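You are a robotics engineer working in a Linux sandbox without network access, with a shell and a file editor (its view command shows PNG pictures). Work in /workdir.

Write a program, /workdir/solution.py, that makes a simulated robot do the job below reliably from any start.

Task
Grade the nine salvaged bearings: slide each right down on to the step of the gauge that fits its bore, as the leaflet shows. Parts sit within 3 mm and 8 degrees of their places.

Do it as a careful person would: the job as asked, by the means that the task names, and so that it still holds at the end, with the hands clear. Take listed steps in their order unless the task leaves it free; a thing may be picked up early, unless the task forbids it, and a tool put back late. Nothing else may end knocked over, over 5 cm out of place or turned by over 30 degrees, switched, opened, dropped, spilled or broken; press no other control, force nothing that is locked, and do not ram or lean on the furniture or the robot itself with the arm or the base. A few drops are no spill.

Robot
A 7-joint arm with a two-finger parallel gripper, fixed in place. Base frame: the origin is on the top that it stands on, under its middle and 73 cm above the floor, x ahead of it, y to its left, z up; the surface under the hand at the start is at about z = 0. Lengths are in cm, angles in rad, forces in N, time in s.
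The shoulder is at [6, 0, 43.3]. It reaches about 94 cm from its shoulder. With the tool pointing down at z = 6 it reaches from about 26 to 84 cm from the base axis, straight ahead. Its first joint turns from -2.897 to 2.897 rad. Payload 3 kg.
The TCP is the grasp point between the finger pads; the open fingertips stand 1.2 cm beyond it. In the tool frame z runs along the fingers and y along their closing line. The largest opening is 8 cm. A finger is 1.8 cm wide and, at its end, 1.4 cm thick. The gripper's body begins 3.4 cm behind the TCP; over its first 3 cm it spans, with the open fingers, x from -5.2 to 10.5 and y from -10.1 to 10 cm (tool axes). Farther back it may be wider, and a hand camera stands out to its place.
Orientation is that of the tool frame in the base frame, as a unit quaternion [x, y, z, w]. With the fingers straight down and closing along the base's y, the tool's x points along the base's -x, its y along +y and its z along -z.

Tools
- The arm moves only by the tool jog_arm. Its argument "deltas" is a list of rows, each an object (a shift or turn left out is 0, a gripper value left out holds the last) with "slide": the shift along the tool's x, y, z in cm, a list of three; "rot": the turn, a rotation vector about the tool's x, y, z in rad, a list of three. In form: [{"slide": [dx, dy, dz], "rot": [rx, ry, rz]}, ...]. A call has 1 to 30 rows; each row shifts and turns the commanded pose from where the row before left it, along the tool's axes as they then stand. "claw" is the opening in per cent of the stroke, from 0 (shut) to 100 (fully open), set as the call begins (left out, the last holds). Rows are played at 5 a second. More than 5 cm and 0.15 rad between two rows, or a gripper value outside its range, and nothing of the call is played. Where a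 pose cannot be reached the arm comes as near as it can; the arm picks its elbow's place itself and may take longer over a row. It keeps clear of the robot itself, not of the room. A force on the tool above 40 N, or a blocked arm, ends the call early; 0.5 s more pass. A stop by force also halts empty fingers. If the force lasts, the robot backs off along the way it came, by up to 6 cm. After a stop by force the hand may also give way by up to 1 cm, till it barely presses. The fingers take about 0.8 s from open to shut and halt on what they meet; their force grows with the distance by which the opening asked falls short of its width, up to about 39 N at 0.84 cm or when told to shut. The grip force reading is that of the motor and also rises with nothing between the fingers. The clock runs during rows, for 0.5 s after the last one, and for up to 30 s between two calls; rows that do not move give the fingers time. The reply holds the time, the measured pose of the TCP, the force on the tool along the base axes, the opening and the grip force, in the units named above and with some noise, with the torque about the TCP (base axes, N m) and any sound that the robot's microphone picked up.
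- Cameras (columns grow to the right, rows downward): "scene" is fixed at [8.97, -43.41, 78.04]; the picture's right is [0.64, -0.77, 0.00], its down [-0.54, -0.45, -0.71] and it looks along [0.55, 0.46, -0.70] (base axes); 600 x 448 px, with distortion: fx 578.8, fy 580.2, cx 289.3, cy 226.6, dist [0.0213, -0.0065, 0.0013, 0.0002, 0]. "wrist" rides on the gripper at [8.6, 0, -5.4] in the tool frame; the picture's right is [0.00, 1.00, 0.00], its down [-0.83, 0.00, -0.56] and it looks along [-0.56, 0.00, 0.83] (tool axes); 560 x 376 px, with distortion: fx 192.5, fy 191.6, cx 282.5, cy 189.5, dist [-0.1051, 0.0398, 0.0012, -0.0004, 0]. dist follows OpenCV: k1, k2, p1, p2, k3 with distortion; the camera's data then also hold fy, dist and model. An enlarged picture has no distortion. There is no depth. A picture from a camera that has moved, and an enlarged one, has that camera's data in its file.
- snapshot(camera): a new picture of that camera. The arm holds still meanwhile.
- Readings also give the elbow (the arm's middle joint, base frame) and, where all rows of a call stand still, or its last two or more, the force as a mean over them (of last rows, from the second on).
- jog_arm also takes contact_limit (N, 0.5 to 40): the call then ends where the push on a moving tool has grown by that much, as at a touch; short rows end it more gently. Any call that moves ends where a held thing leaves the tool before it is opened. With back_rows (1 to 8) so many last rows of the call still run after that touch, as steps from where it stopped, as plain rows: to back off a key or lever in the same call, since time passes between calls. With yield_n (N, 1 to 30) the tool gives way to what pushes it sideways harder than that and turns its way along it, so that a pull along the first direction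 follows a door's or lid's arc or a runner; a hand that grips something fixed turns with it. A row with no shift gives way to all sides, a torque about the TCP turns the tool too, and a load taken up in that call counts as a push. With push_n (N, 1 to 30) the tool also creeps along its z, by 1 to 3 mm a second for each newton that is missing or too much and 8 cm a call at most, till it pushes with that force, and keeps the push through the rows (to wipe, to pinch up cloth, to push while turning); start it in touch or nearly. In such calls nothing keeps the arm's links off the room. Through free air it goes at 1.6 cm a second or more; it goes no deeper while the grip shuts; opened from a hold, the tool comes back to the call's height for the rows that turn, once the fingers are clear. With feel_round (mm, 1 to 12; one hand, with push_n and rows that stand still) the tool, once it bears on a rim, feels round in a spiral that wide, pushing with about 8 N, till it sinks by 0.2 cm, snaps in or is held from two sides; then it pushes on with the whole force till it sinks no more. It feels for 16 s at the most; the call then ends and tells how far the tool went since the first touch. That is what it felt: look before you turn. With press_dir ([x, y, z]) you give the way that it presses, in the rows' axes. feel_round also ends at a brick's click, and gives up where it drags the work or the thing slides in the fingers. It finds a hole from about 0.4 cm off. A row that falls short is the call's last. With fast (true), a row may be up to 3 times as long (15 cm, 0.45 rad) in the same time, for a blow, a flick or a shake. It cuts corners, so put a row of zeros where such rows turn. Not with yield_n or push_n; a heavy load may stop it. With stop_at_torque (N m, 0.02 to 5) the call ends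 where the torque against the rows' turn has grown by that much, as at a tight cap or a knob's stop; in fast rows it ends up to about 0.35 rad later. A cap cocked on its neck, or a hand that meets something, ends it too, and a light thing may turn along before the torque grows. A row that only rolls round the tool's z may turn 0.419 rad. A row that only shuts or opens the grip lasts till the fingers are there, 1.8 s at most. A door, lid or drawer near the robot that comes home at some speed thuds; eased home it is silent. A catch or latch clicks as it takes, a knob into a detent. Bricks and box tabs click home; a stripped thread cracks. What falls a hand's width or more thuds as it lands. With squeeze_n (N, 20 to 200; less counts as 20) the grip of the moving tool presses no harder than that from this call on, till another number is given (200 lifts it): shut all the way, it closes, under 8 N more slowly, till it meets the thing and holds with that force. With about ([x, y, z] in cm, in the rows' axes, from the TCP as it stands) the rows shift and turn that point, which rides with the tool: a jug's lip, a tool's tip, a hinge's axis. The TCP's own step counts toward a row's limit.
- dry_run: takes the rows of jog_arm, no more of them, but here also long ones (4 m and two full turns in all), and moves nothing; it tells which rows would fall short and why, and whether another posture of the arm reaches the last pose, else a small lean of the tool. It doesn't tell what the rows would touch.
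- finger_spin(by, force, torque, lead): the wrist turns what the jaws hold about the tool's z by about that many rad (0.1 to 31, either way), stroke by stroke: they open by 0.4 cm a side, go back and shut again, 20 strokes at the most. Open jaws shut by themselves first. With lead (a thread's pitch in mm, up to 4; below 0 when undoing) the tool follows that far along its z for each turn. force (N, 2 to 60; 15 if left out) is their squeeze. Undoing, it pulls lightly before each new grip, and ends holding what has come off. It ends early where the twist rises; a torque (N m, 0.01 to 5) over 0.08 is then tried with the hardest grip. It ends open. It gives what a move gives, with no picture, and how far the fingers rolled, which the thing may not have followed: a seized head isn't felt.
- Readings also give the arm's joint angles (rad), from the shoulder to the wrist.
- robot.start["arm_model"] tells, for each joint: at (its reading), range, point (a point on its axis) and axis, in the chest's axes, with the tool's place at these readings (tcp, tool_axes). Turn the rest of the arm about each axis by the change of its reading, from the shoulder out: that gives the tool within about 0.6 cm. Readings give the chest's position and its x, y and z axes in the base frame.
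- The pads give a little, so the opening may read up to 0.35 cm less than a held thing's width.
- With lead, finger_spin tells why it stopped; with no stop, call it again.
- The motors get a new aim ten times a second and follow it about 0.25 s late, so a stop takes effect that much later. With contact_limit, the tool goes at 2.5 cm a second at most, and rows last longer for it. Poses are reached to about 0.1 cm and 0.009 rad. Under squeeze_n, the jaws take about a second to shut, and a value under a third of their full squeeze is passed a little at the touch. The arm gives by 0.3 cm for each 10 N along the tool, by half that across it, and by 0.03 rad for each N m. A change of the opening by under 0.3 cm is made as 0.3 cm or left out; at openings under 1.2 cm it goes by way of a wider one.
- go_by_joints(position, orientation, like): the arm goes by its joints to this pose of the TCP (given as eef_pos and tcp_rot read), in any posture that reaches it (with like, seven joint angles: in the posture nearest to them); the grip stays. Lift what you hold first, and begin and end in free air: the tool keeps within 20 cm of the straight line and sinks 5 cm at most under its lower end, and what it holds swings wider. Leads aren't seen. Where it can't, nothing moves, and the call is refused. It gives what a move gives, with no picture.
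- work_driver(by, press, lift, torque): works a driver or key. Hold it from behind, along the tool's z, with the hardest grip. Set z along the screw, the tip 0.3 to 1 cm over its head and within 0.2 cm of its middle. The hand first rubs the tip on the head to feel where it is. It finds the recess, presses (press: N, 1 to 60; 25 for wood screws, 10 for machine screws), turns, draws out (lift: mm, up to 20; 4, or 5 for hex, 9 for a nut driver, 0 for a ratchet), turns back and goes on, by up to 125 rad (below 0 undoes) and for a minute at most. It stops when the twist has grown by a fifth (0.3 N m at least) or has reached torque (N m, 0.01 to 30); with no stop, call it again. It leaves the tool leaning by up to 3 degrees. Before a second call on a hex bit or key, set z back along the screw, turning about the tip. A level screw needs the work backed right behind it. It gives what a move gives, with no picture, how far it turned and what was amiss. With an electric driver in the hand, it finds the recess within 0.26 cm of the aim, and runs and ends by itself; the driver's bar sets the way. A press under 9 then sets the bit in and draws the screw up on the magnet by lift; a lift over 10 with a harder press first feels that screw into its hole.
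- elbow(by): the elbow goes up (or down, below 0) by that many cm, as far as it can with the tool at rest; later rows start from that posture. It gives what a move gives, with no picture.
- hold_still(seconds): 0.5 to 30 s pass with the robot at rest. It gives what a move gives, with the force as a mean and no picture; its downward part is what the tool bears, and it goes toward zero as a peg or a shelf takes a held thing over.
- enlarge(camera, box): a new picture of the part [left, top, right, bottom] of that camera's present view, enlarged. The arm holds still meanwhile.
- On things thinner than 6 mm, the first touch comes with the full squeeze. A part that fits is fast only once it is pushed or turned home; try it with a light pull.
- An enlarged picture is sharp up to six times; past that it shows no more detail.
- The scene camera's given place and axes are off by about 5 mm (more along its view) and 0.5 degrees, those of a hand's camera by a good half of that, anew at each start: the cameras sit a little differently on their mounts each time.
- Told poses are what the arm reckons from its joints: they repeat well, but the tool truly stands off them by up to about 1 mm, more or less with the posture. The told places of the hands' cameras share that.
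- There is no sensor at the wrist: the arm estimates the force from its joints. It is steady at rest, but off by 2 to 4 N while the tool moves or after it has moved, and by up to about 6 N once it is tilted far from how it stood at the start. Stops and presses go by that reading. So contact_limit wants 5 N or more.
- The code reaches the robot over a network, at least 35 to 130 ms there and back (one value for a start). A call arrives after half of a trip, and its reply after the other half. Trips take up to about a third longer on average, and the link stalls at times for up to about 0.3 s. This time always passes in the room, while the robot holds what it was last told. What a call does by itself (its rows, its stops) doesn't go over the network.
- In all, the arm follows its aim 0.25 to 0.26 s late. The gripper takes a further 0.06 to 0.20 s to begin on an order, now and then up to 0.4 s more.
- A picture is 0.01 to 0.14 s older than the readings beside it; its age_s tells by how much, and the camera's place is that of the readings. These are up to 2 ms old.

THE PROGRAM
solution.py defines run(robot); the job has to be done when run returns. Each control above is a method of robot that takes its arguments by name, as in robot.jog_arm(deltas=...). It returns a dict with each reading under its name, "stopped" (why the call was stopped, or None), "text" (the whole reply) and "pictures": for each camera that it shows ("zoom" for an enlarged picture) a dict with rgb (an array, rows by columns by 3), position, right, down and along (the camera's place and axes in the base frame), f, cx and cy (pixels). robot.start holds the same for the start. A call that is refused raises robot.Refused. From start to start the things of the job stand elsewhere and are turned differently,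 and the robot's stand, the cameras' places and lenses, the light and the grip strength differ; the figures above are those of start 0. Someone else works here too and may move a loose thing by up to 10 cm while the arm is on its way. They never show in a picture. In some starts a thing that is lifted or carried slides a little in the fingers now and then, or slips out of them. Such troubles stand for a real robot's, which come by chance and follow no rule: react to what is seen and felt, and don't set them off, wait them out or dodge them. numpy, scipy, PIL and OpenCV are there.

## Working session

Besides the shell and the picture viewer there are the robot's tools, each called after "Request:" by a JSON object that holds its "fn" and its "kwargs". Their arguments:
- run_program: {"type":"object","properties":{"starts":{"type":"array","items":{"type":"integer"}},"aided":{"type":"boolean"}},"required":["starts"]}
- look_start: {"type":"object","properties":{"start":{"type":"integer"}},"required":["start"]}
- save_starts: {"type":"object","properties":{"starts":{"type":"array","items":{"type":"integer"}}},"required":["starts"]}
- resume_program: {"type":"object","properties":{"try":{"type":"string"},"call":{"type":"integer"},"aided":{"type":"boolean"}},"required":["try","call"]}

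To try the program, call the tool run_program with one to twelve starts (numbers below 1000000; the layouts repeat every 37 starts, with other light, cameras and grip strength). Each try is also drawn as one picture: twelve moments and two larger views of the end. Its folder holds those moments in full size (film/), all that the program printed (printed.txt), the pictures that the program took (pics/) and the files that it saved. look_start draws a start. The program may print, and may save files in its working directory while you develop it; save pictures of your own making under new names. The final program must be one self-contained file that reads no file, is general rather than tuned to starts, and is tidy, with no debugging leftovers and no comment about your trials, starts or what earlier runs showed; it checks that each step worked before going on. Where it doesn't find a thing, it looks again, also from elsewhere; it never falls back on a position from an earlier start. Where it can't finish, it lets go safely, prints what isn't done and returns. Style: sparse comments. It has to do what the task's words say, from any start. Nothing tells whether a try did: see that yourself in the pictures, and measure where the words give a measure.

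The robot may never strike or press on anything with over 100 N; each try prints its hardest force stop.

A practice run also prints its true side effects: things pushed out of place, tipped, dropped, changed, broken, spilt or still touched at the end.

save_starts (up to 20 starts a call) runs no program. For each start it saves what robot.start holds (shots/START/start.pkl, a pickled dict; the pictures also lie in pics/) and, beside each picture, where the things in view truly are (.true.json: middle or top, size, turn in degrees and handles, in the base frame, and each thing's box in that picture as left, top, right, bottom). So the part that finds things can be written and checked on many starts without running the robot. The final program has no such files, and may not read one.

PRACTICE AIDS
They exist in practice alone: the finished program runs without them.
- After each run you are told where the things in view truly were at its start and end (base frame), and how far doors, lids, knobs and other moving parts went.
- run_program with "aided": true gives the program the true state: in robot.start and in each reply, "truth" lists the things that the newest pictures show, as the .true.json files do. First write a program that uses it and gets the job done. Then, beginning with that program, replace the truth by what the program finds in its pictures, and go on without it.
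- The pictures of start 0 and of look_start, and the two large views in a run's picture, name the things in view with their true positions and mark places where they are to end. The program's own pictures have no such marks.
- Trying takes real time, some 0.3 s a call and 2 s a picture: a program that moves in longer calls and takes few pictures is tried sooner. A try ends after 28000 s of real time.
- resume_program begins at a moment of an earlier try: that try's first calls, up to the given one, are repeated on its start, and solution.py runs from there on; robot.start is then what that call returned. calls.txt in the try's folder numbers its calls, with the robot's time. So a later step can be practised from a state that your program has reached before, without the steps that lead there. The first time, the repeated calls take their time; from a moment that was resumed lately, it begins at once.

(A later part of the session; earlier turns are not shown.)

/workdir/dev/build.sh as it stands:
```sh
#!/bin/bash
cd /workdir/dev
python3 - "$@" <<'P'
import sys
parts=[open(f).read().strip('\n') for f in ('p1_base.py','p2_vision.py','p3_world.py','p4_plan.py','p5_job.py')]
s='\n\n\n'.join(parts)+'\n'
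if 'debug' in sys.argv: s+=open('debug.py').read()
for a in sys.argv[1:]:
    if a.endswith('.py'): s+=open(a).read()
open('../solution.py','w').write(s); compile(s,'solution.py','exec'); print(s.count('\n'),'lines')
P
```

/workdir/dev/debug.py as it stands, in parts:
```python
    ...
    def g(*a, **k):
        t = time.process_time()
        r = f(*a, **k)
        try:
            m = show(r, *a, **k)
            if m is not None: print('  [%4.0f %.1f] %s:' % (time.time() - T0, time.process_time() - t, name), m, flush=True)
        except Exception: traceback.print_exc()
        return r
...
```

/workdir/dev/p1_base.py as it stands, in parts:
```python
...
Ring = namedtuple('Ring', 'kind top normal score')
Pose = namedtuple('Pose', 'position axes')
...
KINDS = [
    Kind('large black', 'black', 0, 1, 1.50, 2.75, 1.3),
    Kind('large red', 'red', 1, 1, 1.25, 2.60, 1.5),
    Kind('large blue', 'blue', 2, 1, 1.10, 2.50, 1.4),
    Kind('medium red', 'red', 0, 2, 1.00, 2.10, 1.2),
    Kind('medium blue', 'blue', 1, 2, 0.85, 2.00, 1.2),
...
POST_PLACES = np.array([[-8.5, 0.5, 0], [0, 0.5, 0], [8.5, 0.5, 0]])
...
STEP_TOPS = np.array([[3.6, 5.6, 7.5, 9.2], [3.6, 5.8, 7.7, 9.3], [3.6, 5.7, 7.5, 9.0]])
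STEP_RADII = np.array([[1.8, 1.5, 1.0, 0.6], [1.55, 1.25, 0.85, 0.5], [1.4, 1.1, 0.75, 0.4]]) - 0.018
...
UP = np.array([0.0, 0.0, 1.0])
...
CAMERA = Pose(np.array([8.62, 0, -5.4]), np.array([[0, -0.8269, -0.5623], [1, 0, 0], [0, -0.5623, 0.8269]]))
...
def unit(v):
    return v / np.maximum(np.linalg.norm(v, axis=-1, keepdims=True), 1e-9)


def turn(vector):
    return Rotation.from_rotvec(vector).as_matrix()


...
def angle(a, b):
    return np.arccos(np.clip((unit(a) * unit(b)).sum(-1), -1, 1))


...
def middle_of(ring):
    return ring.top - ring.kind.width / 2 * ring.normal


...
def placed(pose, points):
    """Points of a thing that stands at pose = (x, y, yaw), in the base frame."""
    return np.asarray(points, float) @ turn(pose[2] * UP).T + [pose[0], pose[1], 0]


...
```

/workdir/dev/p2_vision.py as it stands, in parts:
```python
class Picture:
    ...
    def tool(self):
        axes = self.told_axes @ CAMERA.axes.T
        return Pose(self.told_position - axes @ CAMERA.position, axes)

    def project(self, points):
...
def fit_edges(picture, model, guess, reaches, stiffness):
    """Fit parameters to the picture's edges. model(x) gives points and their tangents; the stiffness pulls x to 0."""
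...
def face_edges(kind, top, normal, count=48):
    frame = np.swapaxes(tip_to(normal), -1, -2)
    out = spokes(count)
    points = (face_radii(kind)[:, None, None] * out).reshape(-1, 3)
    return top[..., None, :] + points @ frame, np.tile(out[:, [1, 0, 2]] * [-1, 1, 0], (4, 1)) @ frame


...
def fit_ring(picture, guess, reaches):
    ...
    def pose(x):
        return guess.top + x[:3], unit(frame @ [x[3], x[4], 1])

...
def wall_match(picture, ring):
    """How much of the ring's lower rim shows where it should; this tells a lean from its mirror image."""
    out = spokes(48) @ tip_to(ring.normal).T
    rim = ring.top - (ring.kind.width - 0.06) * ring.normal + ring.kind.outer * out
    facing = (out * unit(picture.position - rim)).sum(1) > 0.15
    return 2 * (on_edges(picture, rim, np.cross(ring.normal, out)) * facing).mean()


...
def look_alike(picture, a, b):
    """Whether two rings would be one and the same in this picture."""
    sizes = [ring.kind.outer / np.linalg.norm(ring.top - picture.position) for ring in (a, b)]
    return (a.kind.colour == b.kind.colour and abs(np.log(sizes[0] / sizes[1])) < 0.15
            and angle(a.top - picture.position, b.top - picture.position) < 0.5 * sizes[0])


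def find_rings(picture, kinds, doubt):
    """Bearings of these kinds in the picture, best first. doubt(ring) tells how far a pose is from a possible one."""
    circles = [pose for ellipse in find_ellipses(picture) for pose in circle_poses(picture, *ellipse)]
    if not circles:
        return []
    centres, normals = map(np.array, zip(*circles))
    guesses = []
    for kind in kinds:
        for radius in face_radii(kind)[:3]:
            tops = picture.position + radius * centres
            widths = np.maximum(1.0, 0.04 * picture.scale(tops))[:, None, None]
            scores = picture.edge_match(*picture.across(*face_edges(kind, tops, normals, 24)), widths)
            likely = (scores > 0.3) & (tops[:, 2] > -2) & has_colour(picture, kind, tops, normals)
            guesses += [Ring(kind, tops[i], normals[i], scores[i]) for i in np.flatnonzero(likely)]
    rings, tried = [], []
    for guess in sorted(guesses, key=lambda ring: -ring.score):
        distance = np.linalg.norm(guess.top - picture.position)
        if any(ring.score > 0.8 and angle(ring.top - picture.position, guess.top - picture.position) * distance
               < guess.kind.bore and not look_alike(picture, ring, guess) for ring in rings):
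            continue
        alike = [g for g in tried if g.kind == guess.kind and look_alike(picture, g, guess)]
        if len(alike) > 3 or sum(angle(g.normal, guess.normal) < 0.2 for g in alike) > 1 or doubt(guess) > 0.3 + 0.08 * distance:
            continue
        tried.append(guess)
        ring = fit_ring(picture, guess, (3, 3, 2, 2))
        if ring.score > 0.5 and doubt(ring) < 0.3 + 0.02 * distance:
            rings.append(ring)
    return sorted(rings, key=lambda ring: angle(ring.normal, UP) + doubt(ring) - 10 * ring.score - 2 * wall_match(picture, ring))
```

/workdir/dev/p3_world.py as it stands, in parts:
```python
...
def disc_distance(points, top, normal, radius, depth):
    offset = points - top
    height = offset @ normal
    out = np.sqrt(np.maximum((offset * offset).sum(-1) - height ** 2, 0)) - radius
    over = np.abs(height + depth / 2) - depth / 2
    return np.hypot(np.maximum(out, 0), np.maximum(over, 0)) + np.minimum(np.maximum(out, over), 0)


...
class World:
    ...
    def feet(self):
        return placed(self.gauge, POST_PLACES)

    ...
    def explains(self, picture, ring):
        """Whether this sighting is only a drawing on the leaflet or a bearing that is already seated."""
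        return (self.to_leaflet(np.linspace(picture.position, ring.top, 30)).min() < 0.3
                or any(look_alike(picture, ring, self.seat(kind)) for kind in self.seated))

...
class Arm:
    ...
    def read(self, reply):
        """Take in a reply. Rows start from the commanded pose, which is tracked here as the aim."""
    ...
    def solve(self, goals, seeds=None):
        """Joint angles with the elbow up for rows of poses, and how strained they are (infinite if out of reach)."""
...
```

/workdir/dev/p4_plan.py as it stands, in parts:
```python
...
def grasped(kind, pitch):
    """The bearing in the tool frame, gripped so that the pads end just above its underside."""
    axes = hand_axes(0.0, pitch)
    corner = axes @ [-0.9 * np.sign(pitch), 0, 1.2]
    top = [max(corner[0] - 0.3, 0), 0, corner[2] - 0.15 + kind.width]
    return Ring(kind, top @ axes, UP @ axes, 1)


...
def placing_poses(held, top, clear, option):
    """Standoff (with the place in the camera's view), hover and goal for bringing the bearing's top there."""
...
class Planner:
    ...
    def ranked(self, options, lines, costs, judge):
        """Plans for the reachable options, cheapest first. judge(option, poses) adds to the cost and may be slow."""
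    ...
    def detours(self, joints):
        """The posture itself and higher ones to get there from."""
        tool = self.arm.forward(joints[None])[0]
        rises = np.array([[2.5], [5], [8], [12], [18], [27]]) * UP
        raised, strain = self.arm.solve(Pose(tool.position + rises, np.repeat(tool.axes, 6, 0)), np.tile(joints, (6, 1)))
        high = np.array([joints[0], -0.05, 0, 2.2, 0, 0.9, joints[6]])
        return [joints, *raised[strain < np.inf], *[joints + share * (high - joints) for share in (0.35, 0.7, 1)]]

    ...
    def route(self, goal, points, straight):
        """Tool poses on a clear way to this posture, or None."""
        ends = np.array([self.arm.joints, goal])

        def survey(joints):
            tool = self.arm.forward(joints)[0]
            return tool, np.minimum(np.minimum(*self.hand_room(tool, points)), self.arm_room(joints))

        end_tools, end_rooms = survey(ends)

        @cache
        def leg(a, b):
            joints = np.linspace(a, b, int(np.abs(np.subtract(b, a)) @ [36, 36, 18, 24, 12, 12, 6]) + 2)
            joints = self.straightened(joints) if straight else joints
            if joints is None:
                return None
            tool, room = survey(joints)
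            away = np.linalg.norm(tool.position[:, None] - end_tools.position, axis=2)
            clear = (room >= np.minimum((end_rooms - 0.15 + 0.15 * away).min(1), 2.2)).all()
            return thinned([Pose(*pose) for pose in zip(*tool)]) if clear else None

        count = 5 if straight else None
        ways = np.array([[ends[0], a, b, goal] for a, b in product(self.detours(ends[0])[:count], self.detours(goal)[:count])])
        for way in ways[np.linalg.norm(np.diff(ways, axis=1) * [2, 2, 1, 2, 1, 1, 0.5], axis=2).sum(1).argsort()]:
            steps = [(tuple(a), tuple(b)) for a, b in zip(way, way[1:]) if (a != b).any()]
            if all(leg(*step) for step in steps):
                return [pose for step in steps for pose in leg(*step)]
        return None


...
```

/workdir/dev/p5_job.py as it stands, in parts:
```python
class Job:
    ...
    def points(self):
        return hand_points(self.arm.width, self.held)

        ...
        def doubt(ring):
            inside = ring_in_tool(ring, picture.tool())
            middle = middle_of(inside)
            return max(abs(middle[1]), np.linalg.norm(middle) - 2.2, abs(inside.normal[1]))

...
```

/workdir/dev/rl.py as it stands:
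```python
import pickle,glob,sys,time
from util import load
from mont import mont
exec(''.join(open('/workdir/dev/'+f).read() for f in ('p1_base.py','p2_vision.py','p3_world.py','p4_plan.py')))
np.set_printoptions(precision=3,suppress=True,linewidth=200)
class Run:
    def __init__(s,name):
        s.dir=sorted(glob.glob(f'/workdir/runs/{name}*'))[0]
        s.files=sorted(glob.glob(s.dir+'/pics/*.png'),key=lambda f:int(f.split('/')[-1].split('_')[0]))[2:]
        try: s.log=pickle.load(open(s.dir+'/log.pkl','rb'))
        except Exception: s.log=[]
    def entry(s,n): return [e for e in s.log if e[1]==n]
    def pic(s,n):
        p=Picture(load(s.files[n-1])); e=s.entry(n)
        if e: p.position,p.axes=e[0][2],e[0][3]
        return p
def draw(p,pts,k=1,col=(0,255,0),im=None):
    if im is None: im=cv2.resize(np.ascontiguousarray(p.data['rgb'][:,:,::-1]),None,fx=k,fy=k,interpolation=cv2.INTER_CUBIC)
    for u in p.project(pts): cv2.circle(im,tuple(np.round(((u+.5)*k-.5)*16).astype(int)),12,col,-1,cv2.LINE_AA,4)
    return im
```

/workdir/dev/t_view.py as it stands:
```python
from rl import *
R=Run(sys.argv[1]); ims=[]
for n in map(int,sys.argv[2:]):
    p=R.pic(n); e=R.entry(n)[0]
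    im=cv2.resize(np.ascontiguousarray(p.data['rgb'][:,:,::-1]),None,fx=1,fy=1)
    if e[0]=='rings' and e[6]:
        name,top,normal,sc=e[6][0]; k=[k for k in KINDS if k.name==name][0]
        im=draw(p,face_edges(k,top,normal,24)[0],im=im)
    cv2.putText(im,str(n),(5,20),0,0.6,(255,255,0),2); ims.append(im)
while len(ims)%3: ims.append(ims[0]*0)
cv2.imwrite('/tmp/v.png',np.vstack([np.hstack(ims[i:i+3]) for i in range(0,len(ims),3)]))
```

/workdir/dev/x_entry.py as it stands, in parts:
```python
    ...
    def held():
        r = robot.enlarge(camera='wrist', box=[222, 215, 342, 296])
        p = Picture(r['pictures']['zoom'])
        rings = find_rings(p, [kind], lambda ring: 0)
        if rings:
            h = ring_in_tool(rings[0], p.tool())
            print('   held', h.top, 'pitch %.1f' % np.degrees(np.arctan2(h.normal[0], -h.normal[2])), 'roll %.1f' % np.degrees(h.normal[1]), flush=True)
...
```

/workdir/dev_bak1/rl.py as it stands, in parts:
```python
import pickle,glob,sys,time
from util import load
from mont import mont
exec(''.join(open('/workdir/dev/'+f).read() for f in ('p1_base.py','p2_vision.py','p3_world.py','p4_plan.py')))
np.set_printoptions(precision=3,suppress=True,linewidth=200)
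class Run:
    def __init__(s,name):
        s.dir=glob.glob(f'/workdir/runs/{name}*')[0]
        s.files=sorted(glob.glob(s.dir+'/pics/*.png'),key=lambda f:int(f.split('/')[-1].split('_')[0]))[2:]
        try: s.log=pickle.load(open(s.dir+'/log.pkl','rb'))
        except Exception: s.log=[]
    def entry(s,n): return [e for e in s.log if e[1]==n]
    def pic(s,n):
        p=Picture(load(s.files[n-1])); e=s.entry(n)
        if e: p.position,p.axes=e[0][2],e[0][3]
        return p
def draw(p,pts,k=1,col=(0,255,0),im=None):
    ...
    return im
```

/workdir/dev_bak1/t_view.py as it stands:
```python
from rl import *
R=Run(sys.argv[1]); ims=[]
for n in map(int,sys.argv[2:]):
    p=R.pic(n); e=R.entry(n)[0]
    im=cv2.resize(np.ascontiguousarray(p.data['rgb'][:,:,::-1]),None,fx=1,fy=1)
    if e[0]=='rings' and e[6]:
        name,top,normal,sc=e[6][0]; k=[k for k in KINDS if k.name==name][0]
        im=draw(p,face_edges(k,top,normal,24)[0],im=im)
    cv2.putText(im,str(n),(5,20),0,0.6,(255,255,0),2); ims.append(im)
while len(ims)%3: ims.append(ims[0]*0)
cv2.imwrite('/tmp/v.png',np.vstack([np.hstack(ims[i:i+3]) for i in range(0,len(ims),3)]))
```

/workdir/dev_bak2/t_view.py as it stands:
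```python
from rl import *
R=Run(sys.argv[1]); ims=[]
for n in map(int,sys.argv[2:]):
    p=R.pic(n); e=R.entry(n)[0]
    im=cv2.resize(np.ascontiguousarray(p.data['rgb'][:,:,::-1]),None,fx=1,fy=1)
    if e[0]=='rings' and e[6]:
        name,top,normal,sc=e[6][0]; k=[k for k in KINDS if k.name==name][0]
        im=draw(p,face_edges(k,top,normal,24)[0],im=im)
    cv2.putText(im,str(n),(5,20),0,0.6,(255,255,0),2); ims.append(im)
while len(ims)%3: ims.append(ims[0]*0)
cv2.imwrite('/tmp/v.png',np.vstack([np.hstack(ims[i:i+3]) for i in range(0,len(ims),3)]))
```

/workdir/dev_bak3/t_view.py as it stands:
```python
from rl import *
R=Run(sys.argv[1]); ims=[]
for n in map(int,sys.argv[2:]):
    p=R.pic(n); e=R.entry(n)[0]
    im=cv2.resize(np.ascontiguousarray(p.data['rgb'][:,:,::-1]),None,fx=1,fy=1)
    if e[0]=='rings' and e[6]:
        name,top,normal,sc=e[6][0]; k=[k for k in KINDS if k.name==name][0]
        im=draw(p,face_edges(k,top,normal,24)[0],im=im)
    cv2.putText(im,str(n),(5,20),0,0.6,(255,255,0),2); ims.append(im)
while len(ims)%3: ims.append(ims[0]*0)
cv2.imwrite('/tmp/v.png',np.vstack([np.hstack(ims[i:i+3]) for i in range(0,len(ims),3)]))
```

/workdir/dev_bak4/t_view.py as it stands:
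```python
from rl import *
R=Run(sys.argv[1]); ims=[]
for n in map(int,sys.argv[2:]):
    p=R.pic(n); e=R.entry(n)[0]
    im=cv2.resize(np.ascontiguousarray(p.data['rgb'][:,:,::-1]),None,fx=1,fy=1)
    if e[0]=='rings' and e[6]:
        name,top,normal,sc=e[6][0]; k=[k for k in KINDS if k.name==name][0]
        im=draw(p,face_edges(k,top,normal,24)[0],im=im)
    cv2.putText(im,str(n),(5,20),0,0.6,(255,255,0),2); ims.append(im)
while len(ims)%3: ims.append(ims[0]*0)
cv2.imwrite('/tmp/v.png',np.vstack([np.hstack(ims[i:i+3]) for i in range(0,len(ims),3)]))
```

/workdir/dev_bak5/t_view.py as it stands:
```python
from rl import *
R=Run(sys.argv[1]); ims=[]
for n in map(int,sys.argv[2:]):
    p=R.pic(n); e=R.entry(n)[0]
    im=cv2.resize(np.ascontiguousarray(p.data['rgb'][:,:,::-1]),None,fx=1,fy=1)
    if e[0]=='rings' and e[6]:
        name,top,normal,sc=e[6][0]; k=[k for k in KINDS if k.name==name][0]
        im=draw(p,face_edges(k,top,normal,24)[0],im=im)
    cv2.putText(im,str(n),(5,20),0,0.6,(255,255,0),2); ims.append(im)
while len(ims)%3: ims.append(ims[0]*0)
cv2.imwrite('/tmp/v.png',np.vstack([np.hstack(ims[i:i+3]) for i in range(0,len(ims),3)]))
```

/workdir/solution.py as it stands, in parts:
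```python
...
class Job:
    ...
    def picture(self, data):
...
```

```bash
cd /workdir/dev; cat > t_alike.py <<'E'
from rl import *
import os
from multiprocessing import Pool
K={k.name:k for k in KINDS}
def one(name):
    R=Run(name); out=[]
    for e in R.log:
        if e[0]!='rings' or e[5]!='doubt': continue
        T=e[7]; p=None
        seated=[k for k in KINDS if k.name not in e[4] and k.name+' bearing' in T and T[k.name+' bearing']['centre'][2]>4] if len(e[4])>1 else []
        for nm,top,normal,sc in e[6]:
            ring=Ring(K[nm],top,normal,sc)
            if sc<0.6: continue
            for k in seated:
                seat=Ring(k,np.array(T[k.name+' bearing']['centre'])+k.width/2*UP,UP,1)
                class P: position=e[2]
                if look_alike(P,ring,seat):
                    if p is None: p=R.pic(e[1])
                    f=fit_ring(p,seat,(5,3,2))
                    t=T.get(nm+' bearing'); ok=t is not None and np.linalg.norm(middle_of(ring)-t['centre'])<0.7
                    out.append((name,e[1],nm,k.name,round(float(sc),2),round(float(f.score),2),ok))
    return out
if __name__=='__main__':
    names=[d for d in sorted(os.listdir('/workdir/runs')) if d[:3] in ('017','018','019','020','021','022')]
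    with Pool(4) as P:
        res=[x for r in P.map(one,names) for x in r]
    print(len(res))
    for x in res: print(x)
E
timeout 550 python3 t_alike.py > /tmp/alike.txt; head -1 /tmp/alike.txt; echo TRUE; grep True /tmp/alike.txt | awk 'NR%4==1' | head -30; echo FALSE; grep False /tmp/alike.txt | head -80
```

```text
981
TRUE
('022_start56', 66, 'small black', 'medium black', 0.9, 0.44, np.True_)
('022_start56', 66, 'small black', 'medium black', 0.79, 0.44, np.True_)
('022_start56', 67, 'small black', 'medium black', 0.78, 0.38, np.True_)
('022_start56', 68, 'small black', 'medium black', 0.71, 0.28, np.True_)
('022_start56', 74, 'small black', 'medium black', 0.79, 0.26, np.True_)
('022_start56', 75, 'small black', 'medium black', 0.91, 0.28, np.True_)
('022_start56', 76, 'small black', 'medium black', 0.9, 0.36, np.True_)
('022_start56', 77, 'small black', 'medium black', 0.78, 0.39, np.True_)
('022_start56', 78, 'small black', 'medium black', 0.72, 0.32, np.True_)
('022_start56', 85, 'small black', 'medium black', 0.89, 0.28, np.True_)
('022_start56', 86, 'small black', 'medium black', 0.91, 0.23, np.True_)
('022_start56', 87, 'small black', 'medium black', 0.87, 0.38, np.True_)
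('022_start56', 88, 'small black', 'medium black', 0.87, 0.38, np.True_)
('022_start56', 89, 'small black', 'medium black', 0.71, 0.24, np.True_)
('022_start56', 95, 'small black', 'medium black', 0.77, 0.21, np.True_)
('022_start56', 96, 'small black', 'medium black', 0.91, 0.3, np.True_)
('022_start56', 97, 'small black', 'medium black', 0.88, 0.35, np.True_)
('022_start56', 98, 'small black', 'medium black', 0.89, 0.39, np.True_)
('022_start56', 99, 'small black', 'medium black', 0.75, 0.29, np.True_)
('022_start56', 105, 'small black', 'medium black', 0.9, 0.22, np.True_)
('022_start56', 106, 'small black', 'medium black', 0.92, 0.28, np.True_)
('022_start56', 107, 'small black', 'medium black', 0.89, 0.37, np.True_)
('022_start56', 107, 'small black', 'medium black', 0.84, 0.37, np.True_)
('022_start56', 108, 'small black', 'medium black', 0.78, 0.38, np.True_)
('022_start56', 109, 'small black', 'medium black', 0.71, 0.3, np.True_)
('022_start56', 115, 'small black', 'medium black', 0.78, 0.27, np.True_)
('022_start56', 116, 'small black', 'medium black', 0.9, 0.22, np.True_)
('022_start56', 183, 'small black', 'medium black', 0.65, 0.27, np.True_)
('022_start56', 187, 'small black', 'medium black', 0.79, 0.29, np.True_)
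('022_start56', 277, 'small black', 'medium black', 0.78, 0.21, np.True_)
FALSE
('017_start17', 52, 'small black', 'medium black', 0.63, 0.67, np.False_)
('017_start17', 52, 'small black', 'medium black', 0.62, 0.67, np.False_)
('017_start17', 53, 'small blue', 'medium blue', 0.62, 0.86, np.False_)
('017_start17', 53, 'small black', 'medium black', 0.6, 0.63, np.False_)
('017_start17', 53, 'small blue', 'medium blue', 0.61, 0.86, np.False_)
('017_start20', 45, 'small black', 'medium black', 0.7, 0.84, np.False_)
('017_start20', 45, 'small black', 'medium black', 0.7, 0.84, np.False_)
('017_start20', 45, 'small blue', 'medium blue', 0.65, 0.97, np.False_)
('017_start20', 45, 'small blue', 'medium blue', 0.64, 0.97, np.False_)
('017_start20', 45, 'small blue', 'medium blue', 0.6, 0.97, np.False_)
('017_start20', 46, 'small black', 'medium black', 0.68, 0.81, np.False_)
('017_start20', 46, 'small black', 'medium black', 0.67, 0.81, np.False_)
('017_start20', 46, 'small blue', 'medium blue', 0.67, 0.95, np.False_)
('018_start36', 55, 'small black', 'medium black', 0.87, 0.95, np.False_)
('018_start36', 55, 'small black', 'medium black', 0.87, 0.95, np.False_)
('018_start36', 55, 'small black', 'medium black', 0.87, 0.95, np.False_)
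('018_start36', 55, 'small black', 'medium black', 0.87, 0.95, np.False_)
('018_start36', 57, 'small black', 'medium black', 0.78, 0.93, np.False_)
('018_start36', 57, 'small black', 'medium black', 0.79, 0.93, np.False_)
('018_start36', 57, 'small black', 'medium black', 0.78, 0.93, np.False_)
('018_start36', 57, 'small black', 'medium black', 0.76, 0.93, np.False_)
('018_start36', 58, 'small black', 'medium black', 0.79, 0.93, np.False_)
('018_start36', 58, 'small black', 'medium black', 0.78, 0.93, np.False_)
('018_start36', 58, 'small black', 'medium black', 0.79, 0.93, np.False_)
('018_start36', 58, 'small black', 'medium black', 0.79, 0.93, np.False_)
('018_start36', 60, 'small black', 'medium black', 0.82, 0.94, np.False_)
('018_start36', 60, 'small black', 'medium black', 0.82, 0.94, np.False_)
('018_start36', 60, 'small black', 'medium black', 0.81, 0.94, np.False_)
('018_start36', 60, 'small black', 'medium black', 0.8, 0.94, np.False_)
('018_start36', 62, 'small black', 'medium black', 0.8, 0.93, np.False_)
('018_start36', 62, 'small black', 'medium black', 0.8, 0.93, np.False_)
('018_start36', 62, 'small black', 'medium black', 0.78, 0.93, np.False_)
('018_start36', 62, 'small black', 'medium black', 0.78, 0.93, np.False_)
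('019_start38', 37, 'medium red', 'large red', 0.88, 0.92, np.False_)
('019_start38', 37, 'medium red', 'large red', 0.88, 0.92, np.False_)
('019_start38', 37, 'medium red', 'large red', 0.78, 0.92, np.False_)
('019_start38', 37, 'medium red', 'large red', 0.78, 0.92, np.False_)
('019_start38', 50, 'medium blue', 'large blue', 0.88, 0.94, np.False_)
('019_start38', 50, 'medium blue', 'large blue', 0.88, 0.94, np.False_)
('019_start38', 50, 'medium blue', 'large blue', 0.85, 0.94, np.False_)
('019_start38', 50, 'medium blue', 'large blue', 0.84, 0.94, np.False_)
('019_start38', 71, 'small black', 'medium black', 0.73, 0.93, np.False_)
('019_start38', 71, 'small black', 'medium black', 0.73, 0.93, np.False_)
('019_start38', 71, 'small black', 'medium black', 0.74, 0.93, np.False_)
('019_start38', 71, 'small black', 'medium black', 0.73, 0.93, np.False_)
('019_start42', 53, 'small blue', 'medium blue', 0.72, 0.93, np.False_)
('019_start42', 53, 'small blue', 'medium blue', 0.71, 0.93, np.False_)
('019_start42', 53, 'small blue', 'medium blue', 0.63, 0.93, np.False_)
('019_start42', 53, 'small blue', 'medium blue', 0.61, 0.93, np.False_)
('019_start42', 61, 'small blue', 'medium blue', 0.7, 0.94, np.False_)
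('019_start42', 61, 'small blue', 'medium blue', 0.64, 0.94, np.False_)
('019_start42', 61, 'small blue', 'medium blue', 0.61, 0.94, np.False_)
('019_start44', 34, 'medium red', 'large red', 0.85, 0.87, np.False_)
('019_start44', 34, 'medium red', 'large red', 0.85, 0.87, np.False_)
('019_start44', 34, 'medium red', 'large red', 0.71, 0.87, np.False_)
('019_start44', 34, 'medium red', 'large red', 0.7, 0.87, np.False_)
('019_start44', 42, 'medium blue', 'large blue', 0.74, 0.78, np.False_)
('019_start44', 42, 'medium blue', 'large blue', 0.73, 0.78, np.False_)
('019_start44', 42, 'medium blue', 'large blue', 0.66, 0.78, np.False_)
('019_start44', 42, 'medium blue', 'large blue', 0.66, 0.78, np.False_)
('019_start44', 50, 'small blue', 'medium blue', 0.69, 0.94, np.False_)
('019_start44', 50, 'small blue', 'medium blue', 0.68, 0.94, np.False_)
('019_start44', 50, 'small blue', 'medium blue', 0.63, 0.94, np.False_)
('019_start46', 43, 'medium blue', 'large blue', 0.8, 0.86, np.False_)
('019_start46', 43, 'medium blue', 'large blue', 0.8, 0.86, np.False_)
('019_start46', 43, 'medium blue', 'large blue', 0.73, 0.86, np.False_)
('019_start46', 43, 'medium blue', 'large blue', 0.73, 0.86, np.False_)
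('019_start46', 45, 'medium blue', 'large blue', 0.68, 0.77, np.False_)
('019_start54', 65, 'small black', 'medium black', 0.68, 0.81, np.False_)
('019_start54', 65, 'small black', 'medium black', 0.68, 0.81, np.False_)
('019_start54', 65, 'small black', 'medium black', 0.62, 0.81, np.False_)
('019_start54', 82, 'small black', 'medium black', 0.83, 0.95, np.False_)
('019_start54', 82, 'small black', 'medium black', 0.82, 0.95, np.False_)
('019_start54', 82, 'small black', 'medium black', 0.78, 0.95, np.False_)
('019_start54', 82, 'small black', 'medium black', 0.77, 0.95, np.False_)
('019_start54', 85, 'small black', 'medium black', 0.85, 0.97, np.False_)
('019_start54', 85, 'small black', 'medium black', 0.85, 0.97, np.False_)
('019_start54', 85, 'small black', 'medium black', 0.85, 0.97, np.False_)
('019_start54', 85, 'small black', 'medium black', 0.69, 0.97, np.False_)
('019_start55', 39, 'medium red', 'large red', 0.63, 0.64, np.False_)
```

```bash
cd /workdir/dev; python3 - <<'E'
import re,numpy as np
rows=[eval(l.replace('np.True_','True').replace('np.False_','False')) for l in open('/tmp/alike.txt').read().splitlines()[1:]]
F=sorted([r for r in rows if not r[6]],key=lambda r:r[5]-r[4])
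for r in F[:25]: print(r)
T=sorted([r for r in rows if r[6]],key=lambda r:r[4]-r[5])
print(set(r[0] for r in T))
for r in T[:8]: print(r)
E
```

```text
('022_start52', 112, 'small black', 'medium black', 0.84, 0.45, False)
('022_start52', 112, 'small black', 'medium black', 0.84, 0.45, False)
('022_start52', 112, 'small black', 'medium black', 0.84, 0.45, False)
('022_start52', 33, 'medium red', 'large red', 0.95, 0.58, False)
('022_start52', 33, 'medium red', 'large red', 0.95, 0.58, False)
('022_start52', 33, 'medium red', 'large red', 0.95, 0.58, False)
('022_start52', 29, 'medium red', 'large red', 0.84, 0.48, False)
('022_start52', 29, 'medium red', 'large red', 0.84, 0.48, False)
('022_start52', 42, 'medium blue', 'large blue', 0.91, 0.55, False)
('022_start52', 42, 'medium blue', 'large blue', 0.91, 0.55, False)
('022_start52', 42, 'medium blue', 'large blue', 0.91, 0.55, False)
('022_start52', 42, 'medium blue', 'large blue', 0.91, 0.55, False)
('022_start50', 45, 'medium red', 'large red', 0.7, 0.39, False)
('020_start41', 46, 'medium red', 'large red', 0.76, 0.54, False)
('020_start41', 46, 'medium red', 'large red', 0.75, 0.54, False)
('022_start52', 181, 'small black', 'medium black', 0.74, 0.53, False)
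('022_start52', 29, 'medium red', 'large red', 0.64, 0.48, False)
('022_start52', 29, 'medium red', 'large red', 0.63, 0.48, False)
('022_start52', 219, 'small black', 'medium black', 0.71, 0.57, False)
('022_start52', 196, 'small black', 'medium black', 0.7, 0.56, False)
('022_start52', 196, 'small black', 'medium black', 0.7, 0.56, False)
('022_start52', 257, 'small black', 'medium black', 0.7, 0.56, False)
('022_start52', 144, 'small black', 'medium black', 0.67, 0.54, False)
('022_start52', 207, 'small black', 'medium black', 0.7, 0.57, False)
('022_start52', 114, 'small black', 'medium black', 0.69, 0.56, False)
{'022_start56'}
('022_start56', 442, 'small black', 'medium black', 0.61, 0.29, True)
('022_start56', 99, 'small black', 'medium black', 0.63, 0.29, True)
('022_start56', 322, 'small black', 'medium black', 0.7, 0.35, True)
('022_start56', 322, 'small black', 'medium black', 0.7, 0.35, True)
('022_start56', 66, 'small black', 'medium black', 0.79, 0.44, True)
('022_start56', 311, 'small black', 'medium black', 0.77, 0.42, True)
('022_start56', 442, 'small black', 'medium black', 0.64, 0.29, True)
('022_start56', 282, 'small black', 'medium black', 0.7, 0.34, True)
```

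```bash
cd /workdir/dev; python3 t_view.py 022_start52 29 33 42 112 181 219; grep -A3 -E "#(29|33|42|112) doubt" ../runs/022_start52/printed.txt
```

```text
  [ 369 1.8] find_rings: #29 doubt
        small black 0.91 c [76.01  3.8   1.75] tilt 1.1 ERR [ 0.01 -0.2   0.05]/0
        large blue 0.96 c [66.55  6.78  4.37] tilt 1.3 ERR [ 0.05 -0.12  0.07]/0
        medium red 0.84 c [60.    6.59  9.2 ] tilt 0.8 ERR [-29.4    1.69   7.8 ]/25
--
  [ 430 3.3] find_rings: #33 doubt
        medium red 0.95 c [58.25  6.94  9.27] tilt 2.6 ERR [ 5.05 -1.36  4.67]/138
        medium blue 0.80 c [64.92  6.94  9.59] tilt 1.2 ERR [25.82 -9.56  7.79]/0
        small black 0.54 c [51.23  6.92  8.84] tilt 0.5 ERR [-24.77   2.92   7.14]/0
--
  [ 558 2.5] find_rings: #42 doubt
        small black 0.92 c [76.16  3.81  1.71] tilt 1.1 ERR [ 0.16 -0.19  0.01]/0
        medium blue 0.91 c [66.97  7.12  9.43] tilt 0.8 ERR [-47.03 -55.48   7.43]/90
  [ 561 0.3] go: cost 0.9 opt [75. 35.  3.] at [75.77 10.29 19.57] q [ 0.49  1.03 -0.34  1.15 -0.24  1.32 -0.95] plan-q [ 0.15  0.03 -0.25  0.01  0.21 -0.04 -0.1 ]
--
  [1493 1.4] find_rings: #112 doubt
        small black 0.91 c [76.03  3.82  1.77] tilt 1.0 ERR [ 0.03 -0.18  0.07]/0
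  [1497 0.4] go: cost 0.8 opt [-60.  35.   3.] at [77.07 -0.2  19.57] q [-0.14  1.1   0.02  0.95  0.46  1.51  0.79] plan-q [ 0.04  0.01 -0.07 -0.02  0.06  0.02 -0.02]
  [1501 2.4] find_rings: #113 doubt
```

View /tmp/v.png

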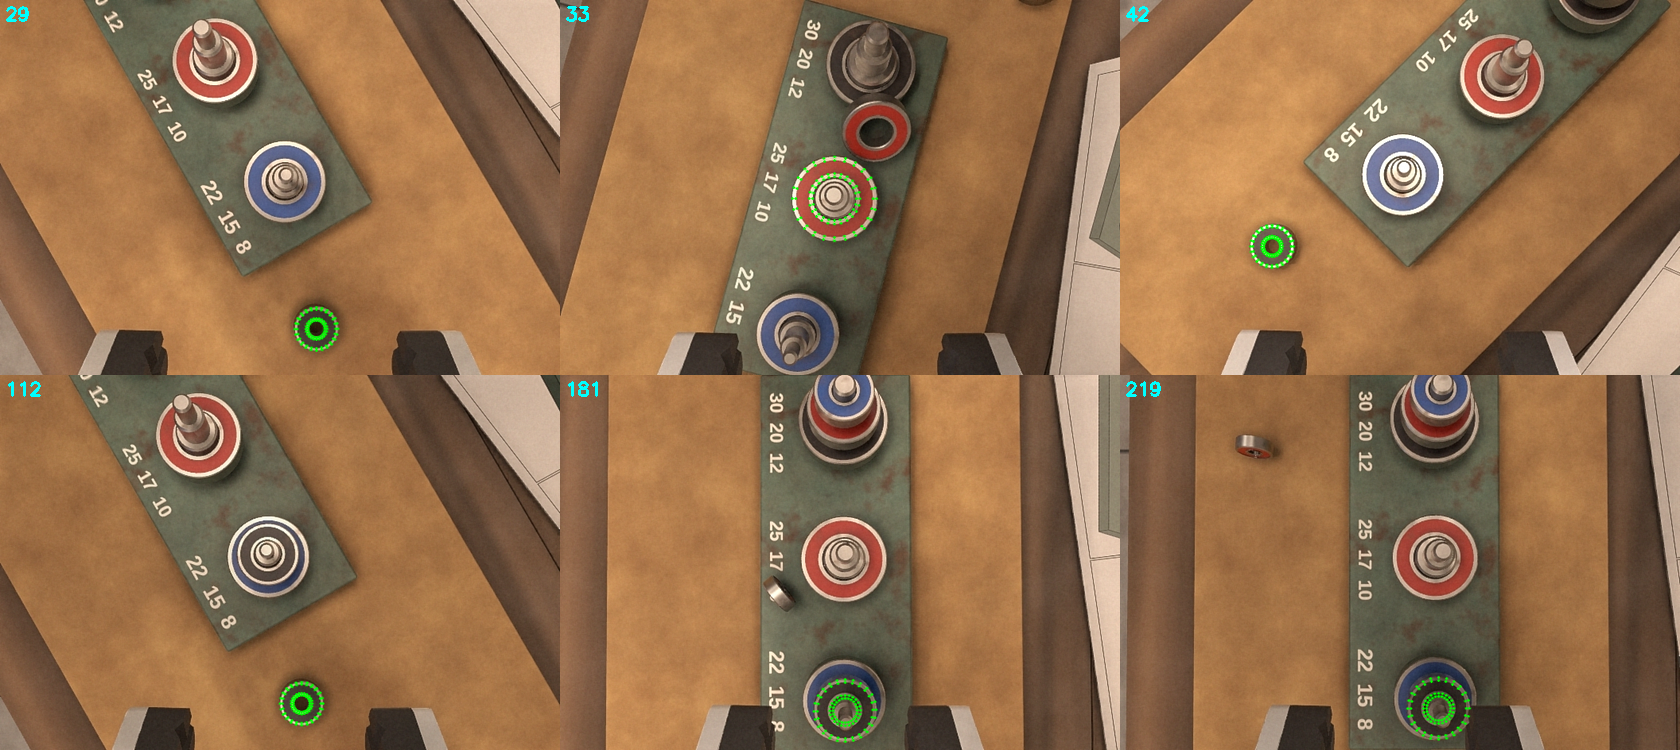

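```bash
cd /workdir/dev; python3 - <<'E'
s=open('t_alike.py').read()
s=s.replace("f=fit_ring(p,seat,(5,3,2))","d=np.linalg.norm(seat.top-p.position); f=fit_ring(p,seat._replace(top=p.position+d*unit(ring.top-p.position)),(3,3,2,2))")
s=s.replace("round(float(f.score),2),ok)","round(float(f.score),2),ok,round(float(np.linalg.norm(f.top-seat.top)),2),round(float(d),1))")
open('t_alike.py','w').write(s)
E
timeout 550 python3 t_alike.py > /tmp/alike.txt; python3 - <<'E'
import re,numpy as np
rows=[eval(l.replace('np.True_','True').replace('np.False_','False')) for l in open('/tmp/alike.txt').read().splitlines()[1:]]
rows=list(dict.fromkeys(rows))
F=sorted([r for r in rows if not r[6]],key=lambda r:r[5]-r[4])
for r in F[:15]: print(r)
print()
for r in sorted(F,key=lambda r:-r[7])[:10]: print(r)
T=sorted([r for r in rows if r[6]],key=lambda r:r[4]-r[5])
print(set(r[0] for r in T))
for r in T[:12]: print(r)
E
```

```text
('017_start20', 45, 'small blue', 'medium blue', 0.6, 0.44, False, 0.52, 22.6)
('022_start62', 88, 'medium blue', 'large blue', 0.73, 0.72, False, 0.1, 40.6)
('019_start60', 38, 'medium red', 'large red', 0.6, 0.6, False, 0.07, 16.3)
('019_start61', 48, 'medium red', 'large red', 0.78, 0.78, False, 0.04, 26.4)
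('019_start61', 48, 'medium red', 'large red', 0.78, 0.78, False, 0.05, 26.4)
('019_start61', 56, 'medium red', 'large red', 0.7, 0.7, False, 0.14, 25.0)
('020_start54', 37, 'medium red', 'large red', 0.61, 0.61, False, 0.11, 25.6)
('022_start50', 45, 'medium red', 'large red', 0.7, 0.7, False, 0.18, 19.6)
('022_start59', 32, 'medium red', 'large red', 0.6, 0.6, False, 0.04, 21.4)
('022_start62', 44, 'medium red', 'large red', 0.76, 0.76, False, 0.06, 28.8)
('022_start62', 66, 'medium red', 'large red', 0.83, 0.83, False, 0.04, 23.9)
('022_start62', 87, 'medium red', 'large red', 0.76, 0.76, False, 0.18, 33.5)
('022_start62', 88, 'medium red', 'large red', 0.76, 0.76, False, 0.11, 33.5)
('022_start62', 88, 'medium blue', 'large blue', 0.73, 0.73, False, 0.1, 40.6)
('020_start49', 32, 'medium red', 'large red', 0.81, 0.82, False, 0.05, 25.7)

('017_start20', 45, 'small blue', 'medium blue', 0.6, 0.44, False, 0.52, 22.6)
('022_start50', 85, 'small black', 'medium black', 0.6, 0.69, False, 0.41, 23.7)
('022_start50', 85, 'small black', 'medium black', 0.62, 0.74, False, 0.32, 23.7)
('022_start52', 33, 'medium blue', 'large blue', 0.8, 0.85, False, 0.25, 25.3)
('022_start52', 33, 'medium blue', 'large blue', 0.79, 0.85, False, 0.25, 25.3)
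('022_start52', 33, 'medium blue', 'large blue', 0.69, 0.85, False, 0.25, 25.3)
('022_start52', 33, 'medium blue', 'large blue', 0.68, 0.85, False, 0.25, 25.3)
('022_start52', 181, 'small black', 'medium black', 0.74, 0.85, False, 0.24, 23.3)
('020_start48', 40, 'medium blue', 'large blue', 0.66, 0.75, False, 0.23, 25.1)
('022_start62', 118, 'small black', 'medium black', 0.63, 0.74, False, 0.23, 23.0)
{'022_start56'}
('022_start56', 297, 'small black', 'medium black', 0.7, 0.36, True, 2.61, 23.2)
('022_start56', 442, 'small black', 'medium black', 0.64, 0.29, True, 0.51, 23.5)
('022_start56', 99, 'small black', 'medium black', 0.63, 0.27, True, 1.1, 23.6)
('022_start56', 297, 'small black', 'medium black', 0.72, 0.36, True, 2.66, 23.2)
('022_start56', 317, 'small black', 'medium black', 0.71, 0.35, True, 2.56, 23.1)
('022_start56', 442, 'small black', 'medium black', 0.61, 0.25, True, 0.78, 23.5)
('022_start56', 317, 'small black', 'medium black', 0.72, 0.35, True, 2.55, 23.1)
('022_start56', 282, 'small black', 'medium black', 0.7, 0.31, True, 1.15, 23.5)
('022_start56', 287, 'small black', 'medium black', 0.72, 0.33, True, 2.29, 23.1)
('022_start56', 282, 'small black', 'medium black', 0.71, 0.31, True, 1.04, 23.5)
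('022_start56', 312, 'small black', 'medium black', 0.72, 0.31, True, 0.78, 23.6)
('022_start56', 149, 'small black', 'medium black', 0.64, 0.23, True, 2.15, 26.1)
```

```bash
cd /workdir/dev; python3 - <<'E'
s=open('p2_vision.py').read()
s=s.replace('''def find_rings(picture, kinds, doubt):''','''def misread(picture, ring, known):
    """Whether the ring is only another reading of what the picture shows of the known one."""
    if not look_alike(picture, ring, known):
        return False
    top = picture.position + np.linalg.norm(known.top - picture.position) * unit(ring.top - picture.position)
    rival = fit_ring(picture, known._replace(top=top), (3, 3, 2, 2))
    return rival.score > ring.score - 0.2 and np.linalg.norm(rival.top - known.top) < 1


def find_rings(picture, kinds, doubt):''')
open('p2_vision.py','w').write(s)
s=open('p3_world.py').read()
s=s.replace("or any(look_alike(picture, ring, self.seat(kind))","or any(misread(picture, ring, self.seat(kind))")
open('p3_world.py','w').write(s)
E
./build.sh; cd ..; python3 -m pyflakes solution.py 2>&1 | head; awk 'length>125{print FILENAME": "FNR": "length}' dev/p?_*.py; python3 - <<'E'
import ast,re
s=open('/workdir/solution.py').read(); t=ast.parse(s)
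names=[n.name for n in ast.walk(t) if isinstance(n,(ast.FunctionDef,ast.ClassDef))]
names+=[x.id for n in t.body if isinstance(n,ast.Assign) for x in n.targets if isinstance(x,ast.Name)]
names+=[a.asname or a.name for n in t.body if isinstance(n,(ast.Import,ast.ImportFrom)) for a in n.names]
print([n for n in names if len(re.findall(r'\b'+n+r'\b',s))<2])
E
```

```text
1372 lines
python3.13: No module named pyflakes
dev/p2_vision.py: 73: 129
dev/p2_vision.py: 208: 126
dev/p2_vision.py: 243: 130
dev/p2_vision.py: 344: 129
dev/p2_vision.py: 350: 129
dev/p3_world.py: 129: 136
dev/p3_world.py: 229: 126
dev/p4_plan.py: 136: 128
dev/p4_plan.py: 192: 126
dev/p4_plan.py: 237: 127
dev/p5_job.py: 139: 134
dev/p5_job.py: 311: 126
[]
```

```bash
cd /workdir/dev; awk 'length>120{print FILENAME":"FNR": "$0}' p?_*.py
```

```text
p2_vision.py:73:         effect = np.array([((picture.project(model(x + d)[0]) - pixels) * normals).sum(1) for d in 1e-4 * np.eye(len(x))]) / 1e-4
p2_vision.py:199:     """From (picture, post, foot) sightings: the camera's error on its mount, the gauge's pose, and each misfit in cm."""
p2_vision.py:208:             yield (picture.project(points + placed(x[6:], POST_PLACES[post])) - pixels).ravel() / scale / np.sqrt(len(points))
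p2_vision.py:243:     top, normal = pose(fit_edges(picture, lambda x: face_edges(kind, *pose(x)), np.zeros(5), reaches, np.diag([1, 1, 1, 20, 20])))
p2_vision.py:275:                         if not 8 < max(a, b) < picture.size[0] or min(a, b) < 0.33 * max(a, b) or length < 0.6 * (a + b):
p2_vision.py:344:         if len(alike) > 3 or sum(angle(g.normal, guess.normal) < 0.2 for g in alike) > 1 or doubt(guess) > 0.3 + 0.08 * distance:
p2_vision.py:350:     return sorted(rings, key=lambda ring: angle(ring.normal, UP) + doubt(ring) - 10 * ring.score - 2 * wall_match(picture, ring))
p3_world.py:129:         centres = np.concatenate([self.feet() + np.outer(STEP_TOPS[:, 3] - STEP_RADII[:, 3] - down, UP) for down in 0.4 * np.arange(6)])
p3_world.py:229:             rows += [{'slide': (shift @ start.axes @ turn(spin * i / count) / count).tolist(), 'rot': (spin / count).tolist()}
p4_plan.py:136:         own = disc_distance(line.position[:, None] + points[:, :3] @ goal.axes.T, ring.top, ring.normal, kind.outer, kind.width)
p4_plan.py:142:         repeats = sum(np.linalg.norm(goal.position - failed.position) < 1 and np.linalg.norm(goal.axes - failed.axes) < 0.5
p4_plan.py:192:         return self.ranked(options, [placing_poses(held, top, clear, option) for option in options], 4 * options[:, 1], judge)
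p4_plan.py:201:         raised, strain = self.arm.solve(Pose(tool.position + rises, np.repeat(tool.axes, 6, 0)), np.tile(joints, (6, 1)))
p4_plan.py:211:         line = Pose(position[0] + share * (position[-1] - position[0]), turn(share * swing) @ axes[0] @ turn(share * rest))
p4_plan.py:237:         ways = np.array([[ends[0], a, b, goal] for a, b in product(self.detours(ends[0])[:count], self.detours(goal)[:count])])
p5_job.py:22:         ray = (target - self.arm.pose.position - self.arm.pose.axes @ CAMERA.position) @ self.arm.pose.axes @ CAMERA.axes
p5_job.py:139:             if ring.kind in seen or world.explains(picture, ring) or any(look_alike(picture, ring, other) for other in seen.values()):
p5_job.py:311:         order = np.argsort(np.linalg.norm(spots - self.arm.pose.position, axis=1) + np.abs(np.linalg.norm(spots, axis=1) - 50)
p5_job.py:313:         for normal, spot in product((self.held.normal, grasped(kind, np.pi / 4).normal), spots[order[free[order] > 1]][:5]):
```

```bash
cd /workdir/dev; python3 - <<'E'
def rep(f,pairs):
    s=open(f).read()
    for a,b in pairs:
        assert s.count(a)==1,(f,a)
        s=s.replace(a,b)
    open(f,'w').write(s)
rep('p2_vision.py',[
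("""        effect = np.array([((picture.project(model(x + d)[0]) - pixels) * normals).sum(1) for d in 1e-4 * np.eye(len(x))]) / 1e-4
""","""        moved = np.array([picture.project(model(x + d)[0]) for d in 1e-4 * np.eye(len(x))])
        effect = ((moved - pixels) * normals).sum(2) / 1e-4
"""),
("From (picture, post, foot) sightings: the camera's error on its mount, the gauge's pose, and each misfit in cm.",
 "From (picture, post, foot) sightings: the camera's mounting error, the gauge's pose and each misfit in cm."),
("""            yield (picture.project(points + placed(x[6:], POST_PLACES[post])) - pixels).ravel() / scale / np.sqrt(len(points))
""","""            miss = picture.project(points + placed(x[6:], POST_PLACES[post])) - pixels
            yield miss.ravel() / scale / np.sqrt(len(points))
"""),
("""    top, normal = pose(fit_edges(picture, lambda x: face_edges(kind, *pose(x)), np.zeros(5), reaches, np.diag([1, 1, 1, 20, 20])))
""","""    stiffness = np.diag([1, 1, 1, 20, 20])
    top, normal = pose(fit_edges(picture, lambda x: face_edges(kind, *pose(x)), np.zeros(5), reaches, stiffness))
"""),
("""                        if not 8 < max(a, b) < picture.size[0] or min(a, b) < 0.33 * max(a, b) or length < 0.6 * (a + b):
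""","""                        if not 8 < max(a, b) < min(picture.size[0], min(a, b) / 0.33) or length < 0.6 * (a + b):
"""),
("""        if len(alike) > 3 or sum(angle(g.normal, guess.normal) < 0.2 for g in alike) > 1 or doubt(guess) > 0.3 + 0.08 * distance:
""","""        repeats = sum(angle(g.normal, guess.normal) < 0.2 for g in alike)
        if len(alike) > 3 or repeats > 1 or doubt(guess) > 0.3 + 0.08 * distance:
"""),
("""    return sorted(rings, key=lambda ring: angle(ring.normal, UP) + doubt(ring) - 10 * ring.score - 2 * wall_match(picture, ring))
""","""    return sorted(rings, key=lambda r: angle(r.normal, UP) + doubt(r) - 10 * r.score - 2 * wall_match(picture, r))
"""),
])
rep('p3_world.py',[
("""        centres = np.concatenate([self.feet() + np.outer(STEP_TOPS[:, 3] - STEP_RADII[:, 3] - down, UP) for down in 0.4 * np.arange(6)])
""","""        tips = self.feet() + np.outer(STEP_TOPS[:, 3] - STEP_RADII[:, 3], UP)
        centres = np.concatenate([tips - down * UP for down in 0.4 * np.arange(6)])
"""),
("""            rows += [{'slide': (shift @ start.axes @ turn(spin * i / count) / count).tolist(), 'rot': (spin / count).tolist()}
                     for i in range(count)]
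""","""            slide, rot = shift @ start.axes / count, spin / count
            rows += [{'slide': (slide @ turn(rot * i)).tolist(), 'rot': rot.tolist()} for i in range(count)]
"""),
])
rep('p4_plan.py',[
("""        own = disc_distance(line.position[:, None] + points[:, :3] @ goal.axes.T, ring.top, ring.normal, kind.outer, kind.width)
""","""        cloud = line.position[:, None] + points[:, :3] @ goal.axes.T
        own = disc_distance(cloud, ring.top, ring.normal, kind.outer, kind.width)
"""),
("""        repeats = sum(np.linalg.norm(goal.position - failed.position) < 1 and np.linalg.norm(goal.axes - failed.axes) < 0.5
                      for failed in self.failed_grasps)
""","""        repeats = sum(np.linalg.norm(goal.position - old.position) < 1 and np.linalg.norm(goal.axes - old.axes) < 0.5
                      for old in self.failed_grasps)
"""),
("""        return self.ranked(options, [placing_poses(held, top, clear, option) for option in options], 4 * options[:, 1], judge)
""","""        lines = [placing_poses(held, top, clear, option) for option in options]
        return self.ranked(options, lines, 4 * options[:, 1], judge)
"""),
("""        raised, strain = self.arm.solve(Pose(tool.position + rises, np.repeat(tool.axes, 6, 0)), np.tile(joints, (6, 1)))
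""","""        above = Pose(tool.position + rises, np.repeat(tool.axes, 6, 0))
        raised, strain = self.arm.solve(above, np.tile(joints, (6, 1)))
"""),
("""        line = Pose(position[0] + share * (position[-1] - position[0]), turn(share * swing) @ axes[0] @ turn(share * rest))
""","""        line = Pose(np.linspace(position[0], position[-1], len(joints)),
                    turn(share * swing) @ axes[0] @ turn(share * rest))
"""),
("""        count = 5 if straight else None
        ways = np.array([[ends[0], a, b, goal] for a, b in product(self.detours(ends[0])[:count], self.detours(goal)[:count])])
""","""        stops = [self.detours(end)[:5 if straight else None] for end in ends]
        ways = np.array([[ends[0], a, b, goal] for a, b in product(*stops)])
"""),
])
rep('p5_job.py',[
("""        ray = (target - self.arm.pose.position - self.arm.pose.axes @ CAMERA.position) @ self.arm.pose.axes @ CAMERA.axes
""","""        ray = ((target - self.arm.pose.position) @ self.arm.pose.axes - CAMERA.position) @ CAMERA.axes
"""),
("""            if ring.kind in seen or world.explains(picture, ring) or any(look_alike(picture, ring, other) for other in seen.values()):
                continue
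""","""            repeated = ring.kind in seen or any(look_alike(picture, ring, other) for other in seen.values())
            if repeated or world.explains(picture, ring):
                continue
"""),
("""        order = np.argsort(np.linalg.norm(spots - self.arm.pose.position, axis=1) + np.abs(np.linalg.norm(spots, axis=1) - 50)
                           - 15 * np.minimum(free, 3))
        for normal, spot in product((self.held.normal, grasped(kind, np.pi / 4).normal), spots[order[free[order] > 1]][:5]):
""","""        effort = np.linalg.norm(spots - self.arm.pose.position, axis=1) + np.abs(np.linalg.norm(spots, axis=1) - 50)
        order = np.argsort(effort - 15 * np.minimum(free, 3))
        spots = spots[order[free[order] > 1]][:5]
        for normal, spot in product((self.held.normal, grasped(kind, np.pi / 4).normal), spots):
"""),
])
E
awk 'length>120{print FILENAME":"FNR": "$0}' p?_*.py; ./build.sh debug x_drop2.py
```

```text
1482 lines
```

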